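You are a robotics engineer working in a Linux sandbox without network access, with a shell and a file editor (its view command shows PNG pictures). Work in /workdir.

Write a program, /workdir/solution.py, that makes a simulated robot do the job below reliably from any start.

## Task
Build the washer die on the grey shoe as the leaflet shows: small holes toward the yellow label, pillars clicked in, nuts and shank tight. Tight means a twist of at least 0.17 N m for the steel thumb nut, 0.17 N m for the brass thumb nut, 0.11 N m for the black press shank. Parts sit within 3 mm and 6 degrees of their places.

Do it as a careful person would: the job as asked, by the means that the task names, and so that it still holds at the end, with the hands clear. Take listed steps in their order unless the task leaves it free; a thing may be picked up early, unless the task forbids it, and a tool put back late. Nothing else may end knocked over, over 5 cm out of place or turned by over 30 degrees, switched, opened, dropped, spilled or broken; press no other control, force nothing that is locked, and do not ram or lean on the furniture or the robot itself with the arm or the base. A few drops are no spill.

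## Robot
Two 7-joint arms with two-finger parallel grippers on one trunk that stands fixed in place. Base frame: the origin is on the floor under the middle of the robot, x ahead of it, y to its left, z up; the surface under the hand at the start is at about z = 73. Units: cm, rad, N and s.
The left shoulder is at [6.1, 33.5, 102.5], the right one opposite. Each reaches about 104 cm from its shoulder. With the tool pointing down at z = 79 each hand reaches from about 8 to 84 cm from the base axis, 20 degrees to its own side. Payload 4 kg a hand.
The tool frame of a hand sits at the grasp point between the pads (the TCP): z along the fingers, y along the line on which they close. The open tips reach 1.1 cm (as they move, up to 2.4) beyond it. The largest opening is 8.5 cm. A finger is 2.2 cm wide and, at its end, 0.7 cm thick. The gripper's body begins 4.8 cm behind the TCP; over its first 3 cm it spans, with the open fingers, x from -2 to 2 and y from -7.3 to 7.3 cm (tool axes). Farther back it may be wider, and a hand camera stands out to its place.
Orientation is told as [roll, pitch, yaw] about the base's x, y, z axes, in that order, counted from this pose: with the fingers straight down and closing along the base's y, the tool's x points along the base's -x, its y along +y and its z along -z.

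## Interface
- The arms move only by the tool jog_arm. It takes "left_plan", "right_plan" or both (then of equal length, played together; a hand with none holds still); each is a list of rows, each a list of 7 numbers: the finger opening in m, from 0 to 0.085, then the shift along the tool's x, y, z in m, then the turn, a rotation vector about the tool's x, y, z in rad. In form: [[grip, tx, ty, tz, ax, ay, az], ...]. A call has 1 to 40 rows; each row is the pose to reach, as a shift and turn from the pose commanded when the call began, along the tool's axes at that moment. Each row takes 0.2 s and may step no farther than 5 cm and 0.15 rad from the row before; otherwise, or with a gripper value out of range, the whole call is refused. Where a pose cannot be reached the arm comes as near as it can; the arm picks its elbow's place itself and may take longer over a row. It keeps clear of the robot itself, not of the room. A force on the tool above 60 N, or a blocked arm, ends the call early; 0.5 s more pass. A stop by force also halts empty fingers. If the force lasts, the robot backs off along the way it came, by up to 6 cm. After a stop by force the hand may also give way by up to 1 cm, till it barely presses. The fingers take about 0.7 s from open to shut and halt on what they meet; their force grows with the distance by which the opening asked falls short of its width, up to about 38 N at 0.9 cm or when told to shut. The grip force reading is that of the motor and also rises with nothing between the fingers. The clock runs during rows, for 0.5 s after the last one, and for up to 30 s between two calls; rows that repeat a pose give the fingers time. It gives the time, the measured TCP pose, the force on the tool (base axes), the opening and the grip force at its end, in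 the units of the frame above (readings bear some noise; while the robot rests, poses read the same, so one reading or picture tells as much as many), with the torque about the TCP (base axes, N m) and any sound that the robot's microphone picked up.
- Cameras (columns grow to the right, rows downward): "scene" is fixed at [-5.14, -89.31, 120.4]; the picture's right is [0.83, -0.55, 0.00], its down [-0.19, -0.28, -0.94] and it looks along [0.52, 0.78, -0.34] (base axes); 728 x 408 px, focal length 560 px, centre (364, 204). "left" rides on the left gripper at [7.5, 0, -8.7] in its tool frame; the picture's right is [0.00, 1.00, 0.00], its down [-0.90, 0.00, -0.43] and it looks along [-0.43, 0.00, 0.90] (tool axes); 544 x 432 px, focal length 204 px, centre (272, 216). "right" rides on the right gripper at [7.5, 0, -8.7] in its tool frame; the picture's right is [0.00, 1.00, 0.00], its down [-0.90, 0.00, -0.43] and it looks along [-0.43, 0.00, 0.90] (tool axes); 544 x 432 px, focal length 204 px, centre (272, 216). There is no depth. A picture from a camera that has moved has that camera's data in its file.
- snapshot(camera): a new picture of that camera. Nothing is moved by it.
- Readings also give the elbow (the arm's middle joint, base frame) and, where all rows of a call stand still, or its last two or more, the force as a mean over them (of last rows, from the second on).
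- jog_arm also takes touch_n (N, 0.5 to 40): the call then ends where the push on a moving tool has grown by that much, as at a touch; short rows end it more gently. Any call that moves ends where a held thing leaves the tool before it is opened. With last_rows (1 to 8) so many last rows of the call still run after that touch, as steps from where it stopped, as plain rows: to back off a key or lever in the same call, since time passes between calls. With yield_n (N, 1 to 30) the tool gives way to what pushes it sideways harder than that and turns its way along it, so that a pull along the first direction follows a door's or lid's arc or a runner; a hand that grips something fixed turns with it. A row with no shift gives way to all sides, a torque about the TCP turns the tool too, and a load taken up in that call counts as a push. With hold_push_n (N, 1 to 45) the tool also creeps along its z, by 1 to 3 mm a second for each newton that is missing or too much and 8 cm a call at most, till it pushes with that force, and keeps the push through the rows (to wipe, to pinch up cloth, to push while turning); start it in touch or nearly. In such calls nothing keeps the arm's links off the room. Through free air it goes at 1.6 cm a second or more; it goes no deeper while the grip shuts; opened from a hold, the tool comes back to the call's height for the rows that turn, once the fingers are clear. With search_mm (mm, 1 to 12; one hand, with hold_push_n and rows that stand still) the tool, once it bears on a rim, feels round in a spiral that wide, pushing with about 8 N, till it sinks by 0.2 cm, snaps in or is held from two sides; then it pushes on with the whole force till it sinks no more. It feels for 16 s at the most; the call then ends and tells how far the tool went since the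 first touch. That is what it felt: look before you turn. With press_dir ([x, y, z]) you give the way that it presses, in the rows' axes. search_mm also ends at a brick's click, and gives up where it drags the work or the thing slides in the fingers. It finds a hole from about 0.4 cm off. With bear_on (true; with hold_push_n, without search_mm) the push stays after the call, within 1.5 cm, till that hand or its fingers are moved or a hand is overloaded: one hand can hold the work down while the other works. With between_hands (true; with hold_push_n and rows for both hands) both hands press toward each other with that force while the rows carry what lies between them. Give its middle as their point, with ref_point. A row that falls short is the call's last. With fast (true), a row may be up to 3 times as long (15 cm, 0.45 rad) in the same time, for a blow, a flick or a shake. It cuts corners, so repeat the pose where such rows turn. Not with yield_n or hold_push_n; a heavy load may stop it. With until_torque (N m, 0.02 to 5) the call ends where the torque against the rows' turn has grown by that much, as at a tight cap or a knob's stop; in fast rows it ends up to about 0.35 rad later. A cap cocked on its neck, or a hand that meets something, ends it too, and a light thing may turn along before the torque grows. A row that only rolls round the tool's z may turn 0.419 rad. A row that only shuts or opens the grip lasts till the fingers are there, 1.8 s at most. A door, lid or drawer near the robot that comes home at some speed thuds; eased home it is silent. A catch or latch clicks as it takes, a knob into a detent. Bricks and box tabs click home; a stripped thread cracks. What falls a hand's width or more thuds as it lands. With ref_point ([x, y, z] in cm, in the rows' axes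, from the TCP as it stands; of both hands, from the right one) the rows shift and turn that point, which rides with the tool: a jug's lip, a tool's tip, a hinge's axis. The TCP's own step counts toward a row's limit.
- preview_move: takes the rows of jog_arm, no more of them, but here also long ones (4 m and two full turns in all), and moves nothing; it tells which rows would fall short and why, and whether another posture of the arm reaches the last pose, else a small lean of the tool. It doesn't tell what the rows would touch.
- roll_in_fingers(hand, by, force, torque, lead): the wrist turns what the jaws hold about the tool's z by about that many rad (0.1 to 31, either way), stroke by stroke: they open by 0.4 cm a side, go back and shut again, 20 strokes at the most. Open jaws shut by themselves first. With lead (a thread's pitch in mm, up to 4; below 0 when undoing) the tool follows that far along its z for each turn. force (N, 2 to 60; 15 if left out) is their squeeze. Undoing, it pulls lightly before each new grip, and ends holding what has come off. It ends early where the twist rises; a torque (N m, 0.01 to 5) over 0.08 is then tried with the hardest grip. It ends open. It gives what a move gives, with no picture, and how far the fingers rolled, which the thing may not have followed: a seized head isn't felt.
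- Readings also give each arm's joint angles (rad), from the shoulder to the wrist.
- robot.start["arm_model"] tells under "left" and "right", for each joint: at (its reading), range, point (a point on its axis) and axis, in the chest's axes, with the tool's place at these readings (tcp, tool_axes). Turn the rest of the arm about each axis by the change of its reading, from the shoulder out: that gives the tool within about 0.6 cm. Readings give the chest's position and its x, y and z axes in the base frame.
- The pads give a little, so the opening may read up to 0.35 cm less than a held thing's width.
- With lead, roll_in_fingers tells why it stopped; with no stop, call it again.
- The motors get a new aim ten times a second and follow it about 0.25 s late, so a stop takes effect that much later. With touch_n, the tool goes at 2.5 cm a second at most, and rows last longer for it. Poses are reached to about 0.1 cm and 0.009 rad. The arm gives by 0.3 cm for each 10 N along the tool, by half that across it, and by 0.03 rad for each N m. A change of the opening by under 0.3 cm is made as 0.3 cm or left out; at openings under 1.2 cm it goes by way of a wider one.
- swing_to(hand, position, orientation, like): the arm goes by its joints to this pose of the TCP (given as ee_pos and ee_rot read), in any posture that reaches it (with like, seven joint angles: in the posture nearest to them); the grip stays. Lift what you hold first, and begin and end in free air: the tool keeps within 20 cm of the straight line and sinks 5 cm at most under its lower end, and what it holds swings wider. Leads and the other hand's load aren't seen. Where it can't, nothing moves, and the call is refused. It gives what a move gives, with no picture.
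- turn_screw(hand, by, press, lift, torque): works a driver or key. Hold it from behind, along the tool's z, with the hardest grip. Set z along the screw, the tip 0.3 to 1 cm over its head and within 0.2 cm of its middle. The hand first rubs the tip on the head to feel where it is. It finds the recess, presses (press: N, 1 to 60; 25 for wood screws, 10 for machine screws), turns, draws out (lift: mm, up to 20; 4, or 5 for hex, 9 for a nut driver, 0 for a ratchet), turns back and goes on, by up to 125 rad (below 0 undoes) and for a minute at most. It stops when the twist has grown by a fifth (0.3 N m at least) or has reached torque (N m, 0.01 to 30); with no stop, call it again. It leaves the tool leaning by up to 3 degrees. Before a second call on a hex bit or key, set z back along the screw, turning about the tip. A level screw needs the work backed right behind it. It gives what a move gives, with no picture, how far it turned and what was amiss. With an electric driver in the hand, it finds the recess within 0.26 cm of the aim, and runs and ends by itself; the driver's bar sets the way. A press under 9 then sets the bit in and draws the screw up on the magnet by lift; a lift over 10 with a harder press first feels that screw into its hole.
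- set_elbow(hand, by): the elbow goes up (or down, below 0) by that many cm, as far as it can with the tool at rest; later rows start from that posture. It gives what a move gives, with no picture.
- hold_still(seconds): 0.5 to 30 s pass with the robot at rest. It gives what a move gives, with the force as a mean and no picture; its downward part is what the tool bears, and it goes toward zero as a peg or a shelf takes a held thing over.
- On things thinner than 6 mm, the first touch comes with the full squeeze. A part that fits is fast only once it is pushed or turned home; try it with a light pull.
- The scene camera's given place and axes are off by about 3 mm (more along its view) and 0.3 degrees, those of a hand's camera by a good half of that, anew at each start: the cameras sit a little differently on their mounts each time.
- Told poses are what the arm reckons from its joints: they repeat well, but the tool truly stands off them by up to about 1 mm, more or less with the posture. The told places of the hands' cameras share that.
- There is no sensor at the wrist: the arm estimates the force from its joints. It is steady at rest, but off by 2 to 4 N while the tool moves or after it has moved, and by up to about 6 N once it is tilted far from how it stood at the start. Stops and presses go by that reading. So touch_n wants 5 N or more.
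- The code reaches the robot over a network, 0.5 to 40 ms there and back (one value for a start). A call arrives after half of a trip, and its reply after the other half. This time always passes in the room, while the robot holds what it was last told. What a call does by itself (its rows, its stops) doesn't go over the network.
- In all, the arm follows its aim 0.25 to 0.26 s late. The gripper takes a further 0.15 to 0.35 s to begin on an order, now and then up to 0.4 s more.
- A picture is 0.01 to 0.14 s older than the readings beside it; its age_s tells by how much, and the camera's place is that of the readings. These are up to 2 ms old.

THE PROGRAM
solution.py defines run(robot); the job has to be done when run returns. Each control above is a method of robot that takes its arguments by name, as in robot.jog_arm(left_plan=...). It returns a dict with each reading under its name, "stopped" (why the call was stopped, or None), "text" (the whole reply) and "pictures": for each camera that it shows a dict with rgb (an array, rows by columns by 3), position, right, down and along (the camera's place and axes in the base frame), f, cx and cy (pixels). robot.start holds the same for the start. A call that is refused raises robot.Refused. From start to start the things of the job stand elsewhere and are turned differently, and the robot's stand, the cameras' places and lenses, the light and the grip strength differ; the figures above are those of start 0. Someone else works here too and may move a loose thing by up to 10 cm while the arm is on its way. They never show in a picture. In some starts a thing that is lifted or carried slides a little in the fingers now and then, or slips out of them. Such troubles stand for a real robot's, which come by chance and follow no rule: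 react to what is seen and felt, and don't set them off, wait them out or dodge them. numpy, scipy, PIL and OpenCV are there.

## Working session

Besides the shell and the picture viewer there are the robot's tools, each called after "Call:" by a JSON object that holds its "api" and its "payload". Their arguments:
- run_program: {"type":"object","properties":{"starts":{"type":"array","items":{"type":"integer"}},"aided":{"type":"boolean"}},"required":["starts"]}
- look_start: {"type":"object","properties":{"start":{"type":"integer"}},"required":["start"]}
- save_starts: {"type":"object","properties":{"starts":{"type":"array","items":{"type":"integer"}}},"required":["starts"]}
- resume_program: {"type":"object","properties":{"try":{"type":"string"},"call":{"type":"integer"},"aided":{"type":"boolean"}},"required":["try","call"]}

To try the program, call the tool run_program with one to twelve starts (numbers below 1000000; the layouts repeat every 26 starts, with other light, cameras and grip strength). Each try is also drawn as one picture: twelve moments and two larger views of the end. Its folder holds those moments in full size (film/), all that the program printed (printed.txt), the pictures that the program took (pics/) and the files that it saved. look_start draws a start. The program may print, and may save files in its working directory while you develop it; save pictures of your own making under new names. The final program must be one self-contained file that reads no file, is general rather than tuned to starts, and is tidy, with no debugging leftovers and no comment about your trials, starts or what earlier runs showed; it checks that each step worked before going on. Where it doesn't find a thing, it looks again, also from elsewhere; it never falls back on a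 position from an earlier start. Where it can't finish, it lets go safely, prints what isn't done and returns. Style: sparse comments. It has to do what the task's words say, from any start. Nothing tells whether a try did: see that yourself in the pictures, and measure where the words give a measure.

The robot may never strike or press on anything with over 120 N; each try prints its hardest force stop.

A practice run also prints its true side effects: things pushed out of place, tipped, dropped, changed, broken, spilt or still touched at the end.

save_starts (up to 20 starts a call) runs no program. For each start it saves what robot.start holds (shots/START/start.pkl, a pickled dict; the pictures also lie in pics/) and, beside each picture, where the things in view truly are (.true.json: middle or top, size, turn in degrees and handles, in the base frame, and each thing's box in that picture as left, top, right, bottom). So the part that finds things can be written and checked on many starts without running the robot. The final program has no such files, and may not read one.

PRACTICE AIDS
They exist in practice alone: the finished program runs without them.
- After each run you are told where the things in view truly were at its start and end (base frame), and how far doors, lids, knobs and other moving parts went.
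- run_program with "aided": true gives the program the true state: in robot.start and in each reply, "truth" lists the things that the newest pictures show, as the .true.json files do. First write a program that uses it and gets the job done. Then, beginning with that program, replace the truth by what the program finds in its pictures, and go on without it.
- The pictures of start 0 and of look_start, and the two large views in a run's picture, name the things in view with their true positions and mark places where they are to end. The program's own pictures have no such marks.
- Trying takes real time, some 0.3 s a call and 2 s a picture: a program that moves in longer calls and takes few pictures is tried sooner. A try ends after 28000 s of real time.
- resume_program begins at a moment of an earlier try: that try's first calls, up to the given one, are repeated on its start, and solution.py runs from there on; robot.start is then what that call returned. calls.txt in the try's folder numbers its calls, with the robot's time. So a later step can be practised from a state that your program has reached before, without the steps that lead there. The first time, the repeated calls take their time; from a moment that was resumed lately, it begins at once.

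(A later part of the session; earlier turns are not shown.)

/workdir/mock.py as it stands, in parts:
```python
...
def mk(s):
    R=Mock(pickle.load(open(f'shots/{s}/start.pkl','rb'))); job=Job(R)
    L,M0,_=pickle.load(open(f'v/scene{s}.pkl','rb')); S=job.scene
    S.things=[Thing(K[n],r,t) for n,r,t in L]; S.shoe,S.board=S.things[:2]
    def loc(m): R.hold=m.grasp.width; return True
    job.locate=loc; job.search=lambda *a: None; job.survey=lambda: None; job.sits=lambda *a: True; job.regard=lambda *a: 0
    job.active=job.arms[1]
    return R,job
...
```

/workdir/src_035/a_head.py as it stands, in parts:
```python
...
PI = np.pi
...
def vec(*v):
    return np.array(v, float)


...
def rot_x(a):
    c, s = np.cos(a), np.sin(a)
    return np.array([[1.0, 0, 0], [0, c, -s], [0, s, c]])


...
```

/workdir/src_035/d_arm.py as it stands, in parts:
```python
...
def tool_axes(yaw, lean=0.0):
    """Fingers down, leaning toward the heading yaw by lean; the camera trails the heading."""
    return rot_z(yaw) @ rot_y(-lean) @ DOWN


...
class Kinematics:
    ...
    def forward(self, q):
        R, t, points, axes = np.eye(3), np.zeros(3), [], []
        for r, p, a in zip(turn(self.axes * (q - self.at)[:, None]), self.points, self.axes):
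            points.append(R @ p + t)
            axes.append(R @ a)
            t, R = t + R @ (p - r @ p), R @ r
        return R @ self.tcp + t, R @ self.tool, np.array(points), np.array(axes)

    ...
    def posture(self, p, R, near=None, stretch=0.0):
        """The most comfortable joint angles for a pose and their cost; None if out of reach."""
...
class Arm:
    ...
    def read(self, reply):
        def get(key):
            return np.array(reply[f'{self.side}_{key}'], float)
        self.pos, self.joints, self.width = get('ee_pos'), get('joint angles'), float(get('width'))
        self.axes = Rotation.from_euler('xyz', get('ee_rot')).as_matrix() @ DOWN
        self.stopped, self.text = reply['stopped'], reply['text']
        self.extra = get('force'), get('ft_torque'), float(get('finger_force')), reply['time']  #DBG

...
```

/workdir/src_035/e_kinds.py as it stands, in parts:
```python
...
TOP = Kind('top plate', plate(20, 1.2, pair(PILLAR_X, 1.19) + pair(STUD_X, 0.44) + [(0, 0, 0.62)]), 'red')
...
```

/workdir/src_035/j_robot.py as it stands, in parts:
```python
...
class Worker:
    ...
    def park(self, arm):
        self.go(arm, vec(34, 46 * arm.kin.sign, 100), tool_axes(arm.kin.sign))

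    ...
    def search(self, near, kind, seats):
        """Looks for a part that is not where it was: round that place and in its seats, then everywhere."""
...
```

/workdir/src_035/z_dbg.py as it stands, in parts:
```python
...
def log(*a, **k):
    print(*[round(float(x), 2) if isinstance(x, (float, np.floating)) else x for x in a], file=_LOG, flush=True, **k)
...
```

View /workdir/v/a.png

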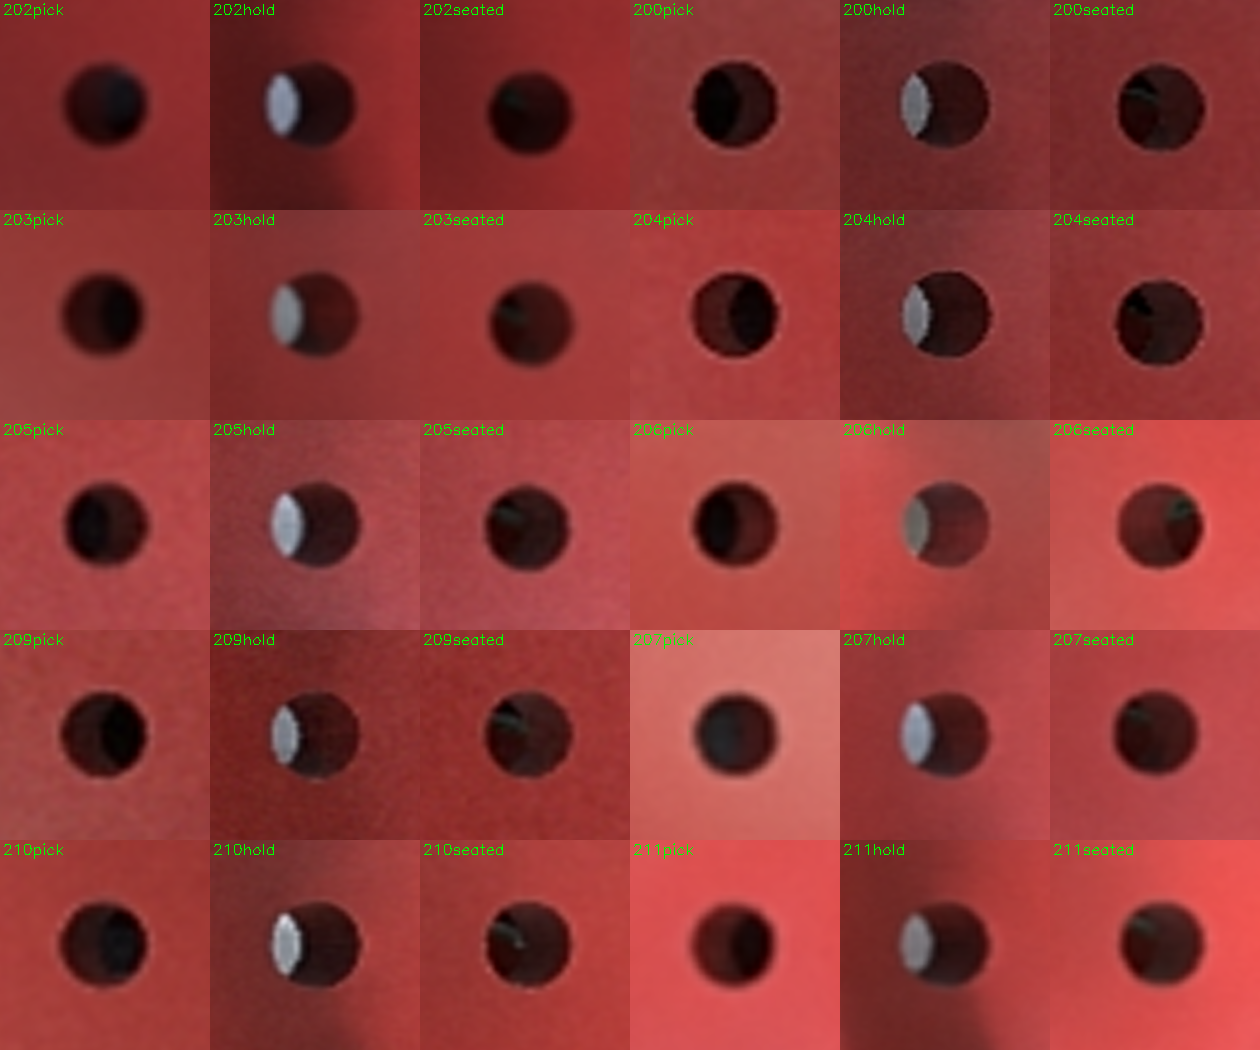

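```bash
cd /workdir && cat > g2.py <<'EOF'
import re,glob,sys
for d in sorted(glob.glob(f'/workdir/runs/{sys.argv[1]}_*')):
    try: T=open(d+'/log.txt').read().split('\n')
    except: continue
    sh=next((re.search(r'<shoe \[(.*?)\]',l).group(1).split() for l in T if '<shoe' in l),None)
    for i,l in enumerate(T):
        m=re.match(r'LOST the (\w+ plate) slipped',l)
        if m and sh:
            k=m.group(1); mv=next(x for x in T[i::-1] if x.startswith('MOVE')); f=next((x for x in T[i-4:i] if 'FORCED' in x),'')
            last=next(x for x in T[i::-1] if x.startswith('    #')); pos=re.search(r'\[(.*?)\] F',last).group(1).split()
            s=next((x for x in T[i:] if x.startswith('search') and '<'+k in x or x.startswith('  sits '+k)),'')
            g=re.search('<'+k+r' \[(.*?)\] (tilt \d+ yaw \S+)',s)
            print(d.split('/')[-1].replace('start',''),k[:5],f[-4:] or 'nat','at',[round(float(a)-float(b),1) for a,b in zip(pos,sh[:2]+[73])],'->',g and ([round(float(a)-float(b),1) for a,b in zip(g.group(1).split(),sh[:2]+[73])],g.group(2)))
EOF
python3 g2.py 035 | sort -k2,2; echo; for r in 014 015 020 024 025 029; do python3 g2.py $r; done | sort -k2,2
```

```text
035_202 die p 2.44 at [0.6, -0.0, 10.0] -> ([-8.4, 1.8, 0.6], 'tilt 0 yaw -99.3')
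035_207 die p 1.86 at [1.1, 0.0, 10.0] -> ([-7.3, -1.2, 0.6], 'tilt 0 yaw -90.4')
035_209 die p 2.28 at [0.7, -0.0, 10.0] -> ([-8.1, -0.2, 0.6], 'tilt 0 yaw -99.4')
035_211 die p 1.03 at [2.0, 0.0, 10.0] -> ([-9.3, 1.7, 0.6], 'tilt 0 yaw 74.1')
035_200 punch 0.95 at [2.0, -0.0, 14.9] -> ([-17.4, -3.3, 2.1], 'tilt 0 yaw -71.7')
035_203 punch 3.48 at [-0.5, -0.0, 15.0] -> ([-21.7, 4.3, 2.1], 'tilt 0 yaw -105.7')
035_203 punch nat at [-14.3, 2.3, 9.4] -> ([-15.7, 2.9, 2.9], 'tilt 5 yaw 79.5')
035_204 punch 3.43 at [-0.4, 0.1, 14.9] -> ([-11.3, -1.1, 1.9], 'tilt 133 yaw 96.7')
035_205 punch 1.22 at [1.7, 0.0, 14.9] -> ([-18.9, 0.7, 2.9], 'tilt 0 yaw -92.6')
035_206 punch 2.17 at [0.8, 0.1, 14.8] -> ([-20.1, 0.4, 2.1], 'tilt 0 yaw -117.5')
035_209 punch 3.59 at [-0.6, -0.1, 14.9] -> ([-18.8, -1.6, 2.9], 'tilt 0 yaw -55.6')
035_200 space 0.66 at [2.4, 0.0, 15.6] -> ([-7.9, -3.5, 0.4], 'tilt 0 yaw -86.5')
035_203 space nat at [-20.2, 6.3, 7.2] -> ([-21.1, 6.3, 0.4], 'tilt 0 yaw -175.2')
035_210 space 0.69 at [2.3, -0.0, 15.6] -> None
035_211 space 4.38 at [-1.3, -0.0, 15.7] -> ([-13.2, -1.3, 0.4], 'tilt 0 yaw 82.3')
035_202 strip 1.11 at [1.9, -0.1, 10.0] -> ([-9.7, 1.6, 0.5], 'tilt 0 yaw 83.0')
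035_203 strip 4.34 at [-1.4, 0.0, 10.0] -> ([-11.0, -0.3, 0.5], 'tilt 0 yaw 109.4')
035_205 strip 1.49 at [1.5, -0.1, 10.0] -> ([-8.3, 1.2, 0.5], 'tilt 0 yaw -81.1')
035_206 strip 2.75 at [0.2, -0.0, 10.0] -> ([-8.3, 0.2, 0.5], 'tilt 0 yaw 78.2')
035_207 strip  0.5 at [2.5, 0.1, 10.0] -> None
035_211 strip 3.56 at [-0.6, 0.1, 9.9] -> ([-8.0, 0.7, 0.5], 'tilt 0 yaw -88.2')
035_202 top p 2.29 at [0.7, 0.0, 15.7] -> ([-11.3, 0.1, 0.6], 'tilt 0 yaw -90.5')
035_203 top p  1.6 at [1.4, -0.1, 15.8] -> ([-11.0, -0.1, 0.6], 'tilt 0 yaw -87.4')
035_204 top p 2.41 at [0.6, 0.0, 15.7] -> ([-19.8, 0.1, 0.6], 'tilt 0 yaw -93.3')
035_205 top p 2.03 at [0.9, 0.0, 15.7] -> ([-11.4, -0.3, 0.6], 'tilt 0 yaw -97.2')
035_209 top p 2.59 at [0.4, -0.0, 15.7] -> ([-11.6, 0.3, 0.6], 'tilt 0 yaw -91.3')
035_210 top p 3.44 at [-0.5, 0.0, 15.6] -> ([-11.6, -0.7, 0.6], 'tilt 0 yaw 79.7')
035_211 top p 0.82 at [2.2, 0.1, 15.8] -> ([-0.8, 0.0, 11.1], 'tilt 45 yaw -90.0')

014_0 die p late at [-6.6, 1.5, 10.5] -> ([-4.0, 1.5, 2.8], 'tilt 0 yaw -85.8')
024_27 die p nat at [12.4, 8.1, 10.3] -> ([12.5, 8.6, 0.6], 'tilt 0 yaw -6.5')
014_7 punch late at [-6.2, -0.3, 15.4] -> ([-13.7, 0.0, 3.7], 'tilt 31 yaw 72.5')
015_13 punch nat at [18.0, 31.2, 13.0] -> ([20.3, 31.2, 2.1], 'tilt 0 yaw 0.4')
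029_100 punch nat at [-18.4, 23.1, 8.5] -> ([-18.5, 23.9, 2.1], 'tilt 0 yaw 158.0')
029_103 punch nat at [13.9, 22.5, 4.9] -> ([14.0, 22.2, 2.1], 'tilt 0 yaw -89.7')
014_10 space nat at [-5.3, 0.1, 15.8] -> ([-11.4, -3.6, 0.4], 'tilt 0 yaw -24.4')
014_9 space late at [-5.3, 1.2, 16.2] -> ([-11.0, 6.5, 0.4], 'tilt 0 yaw 64.6')
020_34 space nat at [-14.6, 5.2, 10.3] -> ([-14.3, 3.3, 0.4], 'tilt 0 yaw -8.5')
020_39 space nat at [-0.4, -0.8, 16.0] -> ([-7.3, 1.9, 2.6], 'tilt 25 yaw -172.4')
025_27 space nat at [-18.1, 2.4, 7.3] -> ([-18.3, 2.5, 0.4], 'tilt 0 yaw 51.4')
015_15 strip nat at [-13.9, 1.2, 4.7] -> ([-14.0, 1.4, 0.5], 'tilt 0 yaw 4.2')
015_18 strip nat at [-5.9, 0.2, 10.2] -> ([-7.7, -1.7, 0.5], 'tilt 0 yaw -85.7')
015_23 strip nat at [-17.4, 26.1, 6.5] -> ([-17.3, 26.7, 0.5], 'tilt 0 yaw 7.1')
020_33 strip nat at [-13.6, 35.4, 6.3] -> ([-13.6, 35.4, 0.5], 'tilt 0 yaw 84.0')
024_27 strip nat at [-6.3, 17.2, 8.1] -> ([-7.4, 21.5, 0.5], 'tilt 0 yaw -76.9')
025_27 strip nat at [-12.9, 30.8, 4.7] -> ([-13.0, 30.7, 0.5], 'tilt 0 yaw -71.0')
029_100 strip nat at [-5.8, 4.7, 9.9] -> ([-7.7, 3.6, 1.8], 'tilt 16 yaw 67.8')
029_103 strip nat at [-14.5, 36.2, 4.7] -> ([-14.7, 36.5, 0.5], 'tilt 0 yaw 42.5')
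029_107 strip nat at [0.0, 0.1, 8.7] -> None
014_9 top p late at [-5.1, 0.6, 16.3] -> ([-19.4, 0.9, 0.6], 'tilt 0 yaw -93.0')
020_39 top p nat at [-19.6, 0.4, 16.0] -> ([-19.1, 0.4, 0.6], 'tilt 0 yaw 36.1')
024_38 top p nat at [1.4, 24.2, 15.9] -> ([1.5, 24.4, 0.6], 'tilt 0 yaw 96.0')
```

```bash
cd /workdir && for s in 202 203 205 209 210 200 204 206 207 211; do echo "$s: $(grep -n -m1 -B3 "'lead': 1.5" runs/035_start$s/log.txt | sed -E 's/.*feel . left ([0-9.]+).*/left \1/; s/.*\[ *[0-9.]+ +[-0-9.]+ +([0-9.]+) *\] F \[.* ([-0-9.]+) *\] T.* t [0-9]+(.*)/z\1 F\2\3/' | tr '\n' ';' | cut -c1-170)"; done
```

```text
202: z87.86 F-0.8 ;left 0.42;z87.51 F0.1 ;z87.47 F-0.2 fingers rolled: 17.279 | strokes: 6;
203: z87.96 F-1.5 ;left 0.47;z87.66 F-2.7 ;z87.53 F0.4 fingers rolled: 15.184 | strokes: 6;
205: z87.69 F-1.7 ;left 0.26;z87.38 F-1.2 ;z87.46 F-0.5 fingers rolled: 14.312 | strokes: 6;
209: z87.96 F-1.8 ;left 0.5;z87.57 F-2.3 ;z87.53 F-1.5 fingers rolled: 15.533 | strokes: 6;
210: z87.94 F0.1 ;left 0.41;z87.54 F0.3 ;z87.45 F2.1 fingers rolled: 16.93 | strokes: 6;
200: z87.95 F-2.5 ;left 0.47;z87.95 F3.6 ;z87.72 F-2.1 fingers rolled: 13.439 | strokes: 5;
204: z87.89 F2. ;left 0.43;z87.89 F7.3 ;z87.43 F3.7 fingers rolled: 15.708 | strokes: 6;
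206: z87.95 F-0.2 ;left 0.47;z87.95 F5.7 ;z87.53 F1.9 fingers rolled: 17.453 | strokes: 6;
207: z87.9 F1.2 ;left 0.45;z87.89 F4.4 ;z87.72 F0.1 fingers rolled: 13.439 | strokes: 5;
211: z87.87 F3.1 ;left 0.46;z87.87 F7.4 ;z87.5 F0.2 fingers rolled: 17.104 | strokes: 6;
```

```bash
cd /workdir
sed -n '1,/^class Arm/p' src/d_arm.py; sed -n '/^def tool_axes/,/^$/p' src/*.py | head -8; grep -A3 "gripped 5" runs/035_start200/log.txt | grep -v look | sed -E 's/.*F (\[[^]]*\]) T (\[[^]]*\]).*/\1\2/' | tr '\n' ' ' | cut -c1-900
```

```text
# ---------------------------------------------------------------- arms

DOWN = np.diag([-1.0, 1.0, -1.0])
CAMERA = vec(7.5, 0, -8.7)
OPEN = 8.5


def tool_axes(yaw, lean=0.0):
    """Fingers down, leaning toward the heading yaw by lean; the camera trails the heading."""
    return rot_z(yaw) @ rot_y(-lean) @ DOWN


def tip_length(width):
    return float(np.interp(width, [0, 1.2, 2.4, 4, 5.4, 7, 8.5], [2.4, 2.43, 2.38, 2.25, 2.01, 1.62, 1.08]))


class Kinematics:
    def __init__(self, start, side):
        model = start['arm_model'][side]
        chest, axes = np.array(start['chest position'], float), np.array(start['chest axes'], float).T
        self.at, self.range = np.array(model['at']), np.array(model['range'])
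        self.points = np.array(model['point']) @ axes.T + chest
        self.axes = unit(np.array(model['axis']) @ axes.T)
        self.tcp = axes @ np.array(model['tcp']) + chest
        self.tool = Rotation.from_matrix(axes @ np.array(model['tool_axes']).T).as_matrix()
        self.sign = 1 if side == 'left' else -1
        tcp, self.upright_tool, points, axes = self.forward(np.zeros(7))
        self.senses = np.sign(axes.sum(1))
        self.shoulder = vec(*points[0, :2], points[1, 2])
        self.upper, self.fore, self.wrist = np.diff([*points[[1, 3, 5], 2], tcp[2]])

    def forward(self, q):
        R, t, points, axes = np.eye(3), np.zeros(3), [], []
        for r, p, a in zip(turn(self.axes * (q - self.at)[:, None]), self.points, self.axes):
            points.append(R @ p + t)
            axes.append(R @ a)
            t, R = t + R @ (p - r @ p), R @ r
        return R @ self.tcp + t, R @ self.tool, np.array(points), np.array(axes)

    def polish(self, q, p, R):
        for _ in range(4):
            tcp, tool, points, axes = self.forward(q)
            J = np.vstack([np.cross(axes, tcp - points).T / 30, axes.T])
            error = np.r_[(p - tcp) / 30, Rotation.from_matrix(R @ tool.T).as_rotvec()]
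            q = q + J.T @ np.linalg.solve(J @ J.T + 1e-4 * np.eye(6), error)
        return q

    def within(self, q):
        return bool(np.all((q > self.range[:, 0] + 0.05) & (q < self.range[:, 1] - 0.05)))

    def reaches(self, p, R, stretch=0.0):
        return 30 - stretch < np.linalg.norm(p - self.wrist * R[:, 2] - self.shoulder) < 71.3 + stretch

    def posture(self, p, R, near=None, stretch=0.0):
        """The most comfortable joint angles for a pose and their cost; None if out of reach."""
        line = p - self.wrist * R[:, 2] - self.shoulder
        d = np.linalg.norm(line)
        if not self.reaches(p, R, stretch):
            return None, np.inf
        line = line / d
        foot = (self.upper ** 2 - self.fore ** 2 + d * d) / (2 * d)
        up = unit(UP - line * line[2])
        out = np.cross(up, line) * self.sign
        best = None, np.inf
        for swivel in (0.4, 0.1, 0.7, 1.0, -0.2, 1.3):
            elbow = foot * line + np.sqrt(self.upper ** 2 - foot ** 2) * (np.cos(swivel) * up + np.sin(swivel) * out)
            angles, frame = [], np.eye(3)
            for link in (elbow, d * line - elbow, R[:, 2]):
                x, y, z = unit(link) @ frame
                angles += [np.arctan2(y, x), np.arccos(np.clip(z, -1, 1))]
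                frame = frame @ rot_z(angles[-2]) @ rot_y(angles[-1])
            rest = frame.T @ R @ self.upright_tool.T
            angles = np.array(angles + [np.arctan2(rest[1, 0], rest[0, 0])])
            for flip in (0, 1):
                q = wrap((angles + flip * vec(0, 0, 0, 0, PI, -2 * angles[5], PI)) * self.senses)
                room = np.minimum(q - self.range[:, 0], self.range[:, 1] - q)
                if room.min() < 0.12 or abs(q[5]) < 0.25 or q[1] < 0.12 or elbow[2] < -5:
                    continue
                cost = (swivel - 0.4) ** 2 + (np.maximum(0.5 - room, 0) ** 2).sum() * 6
                cost += max(0, d - 68) * 0.15 + max(0, abs(q[4]) - 1.6) + max(0, 0.5 - abs(q[5]))
                if near is not None:
                    cost += 0.05 * np.abs(q - near).sum()
                if cost < best[1]:
                    best = q, cost
            if best[1] < 0.05:
                break
        return best


class Trouble(Exception):
    """A step went wrong in a way that a new attempt may mend."""


class Lost(Trouble):
    """A part is not where it was thought to be."""

    def __init__(self, why, kind, near):
        super().__init__(f'the {kind.name} {why}')
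        self.kind, self.near = kind, near


class Stuck(Exception):
    """The job cannot go on."""


class Arm:
def tool_axes(yaw, lean=0.0):
    """Fingers down, leaning toward the heading yaw by lean; the camera trails the heading."""
    return rot_z(yaw) @ rot_y(-lean) @ DOWN

  gripped 5.4 off [-0.03 -0.04  0.03] [ 0.4 -0.4 -5.6][ 0.06 -0.02 -0.01] [-1.8 -2.4 -7.5][ 0.44 -0.31  0.13] --   gripped 5.4 off [ 0.02 -0.03  0.03] [-1.4 -2.2 -6.5][ 0.49 -0.32  0.1 ] [-0.7 -1.9 -5.7][ 0.32 -0.13  0.14] --   gripped 5.4 off [-0.02  0.02 -0.  ] [-0.5  0.7 -5.8][-0.12 -0.03  0.14] [ 0.6 -0.8 -5.5][0.21 0.2  0.08] --   gripped 5.4 off [ 0.02 -0.05  0.02] [ 0.6 -0.6 -4.8][-0.03  0.16  0.1 ] [-1.9  0.  -4.3][ 0.03 -0.29  0.09] --   gripped 5.4 off [-0.03 -0.01  0.03] [ 0.   0.  -5.3][ 0.11 -0.06  0.18] [-1.2 -0.3 -3.9][ 0.02 -0.15  0.15] --   gripped 5.4 off [ 0.01 -0.   -0.02] [-0.6 -1.3 -5.6][ 0.25 -0.25  0.06] [ 0.2  0.3 -6.7][ 0.05 -0.06  0.12] --   gripped 5.4 off [ 0.02 -0.01 -0.02] [ 0.  -1.5 -6.5][ 0.23 -0.05  0.01] [-1.2 -1.3 -3.9][ 0.22 -0.19 -0.06] 
```

```bash
cd /workdir && cat > g3.py <<'EOF'
from mock import *
R,job=mk(1)
for a in job.arms: job.park(a)
for c in [(42,0,100),(48,0,100),(52,0,104)]:
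  for a in job.arms:
    for yaw in (0,PI,PI/2,-PI/2):
        Rr=rot_x(-a.kin.sign*PI/2)@tool_axes(yaw)
        o=[a.kin.posture(vec(*c)-d*Rr[:,2],Rr,a.joints) for d in (1.6,9)]
        print(c,a.side,round(yaw,1),'z',Rr[:,2],'x',Rr[:,0],[round(x[1],2) for x in o],o[0][0],o[0][0] is not None and a.kin.forward(o[0][0])[2][3])
EOF
python3 g3.py | sed 's/np.float64//g' | cut -c1-200
```

```text
(42, 0, 100) left 0 z [ 0. -1. -0.] x [-1.  0.  0.] [(0.51), (0.48)] [-0.36  0.9  -0.52  2.15  1.65 -1.18  1.39] [ 36.51  45.04 128.86]
(42, 0, 100) left 3.1 z [ 0. -1. -0.] x [ 1. -0.  0.] [(0.37), (0.32)] [-0.36  0.9  -0.52  2.15 -1.49  1.18  1.39] [ 36.51  45.04 128.86]
(42, 0, 100) left 1.6 z [ 0. -1. -0.] x [-0. -0.  1.] [(0.59), (0.62)] [-0.36  0.9  -0.52  2.15  1.65 -1.18 -0.18] [ 36.51  45.04 128.86]
(42, 0, 100) left -1.6 z [ 0. -1. -0.] x [-0.  0. -1.] [(0.45), (0.4)] [-0.36  0.9  -0.52  2.15 -1.49  1.18 -0.18] [ 36.51  45.04 128.86]
(42, 0, 100) right 0 z [ 0.  1. -0.] x [-1.  0.  0.] [(0.51), (0.48)] [-0.36  0.9  -0.52  2.15  1.65 -1.18  1.39] [ 36.5  -45.04 128.85]
(42, 0, 100) right 3.1 z [ 0.  1. -0.] x [ 1. -0. -0.] [(0.37), (0.32)] [-0.36  0.9  -0.52  2.15 -1.49  1.18  1.39] [ 36.5  -45.04 128.85]
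(42, 0, 100) right 1.6 z [ 0.  1. -0.] x [-0. -0. -1.] [(0.45), (0.4)] [-0.36  0.9  -0.52  2.15 -1.49  1.18 -0.18] [ 36.5  -45.04 128.85]
(42, 0, 100) right -1.6 z [ 0.  1. -0.] x [-0.  0.  1.] [(0.59), (0.62)] [-0.36  0.9  -0.52  2.15  1.65 -1.18 -0.18] [ 36.5  -45.04 128.85]
(48, 0, 100) left 0 z [ 0. -1. -0.] x [-1.  0.  0.] [(0.43), (0.42)] [-0.33  0.93 -0.5   1.95 -1.43  1.2  -1.92] [ 37.62  44.54 127.75]
(48, 0, 100) left 3.1 z [ 0. -1. -0.] x [ 1. -0.  0.] [(0.28), (0.27)] [-0.33  0.93 -0.5   1.95 -1.43  1.2   1.22] [ 37.62  44.54 127.75]
(48, 0, 100) left 1.6 z [ 0. -1. -0.] x [-0. -0.  1.] [(0.51), (0.32)] [-0.53  1.06 -0.83  1.95 -1.28  0.93  2.72] [ 37.24  51.98 123.36]
(48, 0, 100) left -1.6 z [ 0. -1. -0.] x [-0.  0. -1.] [(0.36), (0.34)] [-0.33  0.93 -0.5   1.95 -1.43  1.2  -0.35] [ 37.62  44.54 127.75]
(48, 0, 100) right 0 z [ 0.  1. -0.] x [-1.  0.  0.] [(0.43), (0.42)] [-0.33  0.93 -0.5   1.95 -1.42  1.2  -1.92] [ 37.61 -44.53 127.74]
(48, 0, 100) right 3.1 z [ 0.  1. -0.] x [ 1. -0. -0.] [(0.28), (0.27)] [-0.33  0.93 -0.5   1.95 -1.42  1.2   1.22] [ 37.61 -44.53 127.74]
(48, 0, 100) right 1.6 z [ 0.  1. -0.] x [-0. -0. -1.] [(0.36), (0.34)] [-0.33  0.93 -0.5   1.95 -1.42  1.2  -0.35] [ 37.61 -44.53 127.74]
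(48, 0, 100) right -1.6 z [ 0.  1. -0.] x [-0.  0.  1.] [(0.5), (0.32)] [-0.53  1.06 -0.83  1.95 -1.28  0.93  2.72] [ 37.22 -51.96 123.36]
(52, 0, 104) left 0 z [ 0. -1. -0.] x [-1.  0.  0.] [(0.44), (0.44)] [-0.33  0.88 -0.53  1.82 -1.39  1.21 -2.11] [ 36.37  44.09 129.44]
(52, 0, 104) left 3.1 z [ 0. -1. -0.] x [ 1. -0.  0.] [(0.29), (0.28)] [-0.33  0.88 -0.53  1.82 -1.39  1.21  1.03] [ 36.37  44.09 129.44]
(52, 0, 104) left 1.6 z [ 0. -1. -0.] x [-0. -0.  1.] [(0.26), (0.24)] [-0.33  0.88 -0.53  1.82 -1.39  1.21  2.6 ] [ 36.37  44.09 129.44]
(52, 0, 104) left -1.6 z [ 0. -1. -0.] x [-0.  0. -1.] [(0.36), (0.36)] [-0.33  0.88 -0.53  1.82 -1.39  1.21 -0.54] [ 36.37  44.09 129.44]
(52, 0, 104) right 0 z [ 0.  1. -0.] x [-1.  0.  0.] [(0.44), (0.44)] [-0.33  0.88 -0.53  1.82 -1.39  1.21 -2.12] [ 36.36 -44.07 129.43]
(52, 0, 104) right 3.1 z [ 0.  1. -0.] x [ 1. -0. -0.] [(0.29), (0.28)] [-0.33  0.88 -0.53  1.82 -1.39  1.21  1.03] [ 36.36 -44.07 129.43]
(52, 0, 104) right 1.6 z [ 0.  1. -0.] x [-0. -0. -1.] [(0.36), (0.36)] [-0.33  0.88 -0.53  1.82 -1.39  1.21 -0.54] [ 36.36 -44.07 129.43]
(52, 0, 104) right -1.6 z [ 0.  1. -0.] x [-0.  0.  1.] [(0.26), (0.24)] [-0.33  0.88 -0.53  1.82 -1.39  1.21  2.6 ] [ 36.36 -44.07 129.43]
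```

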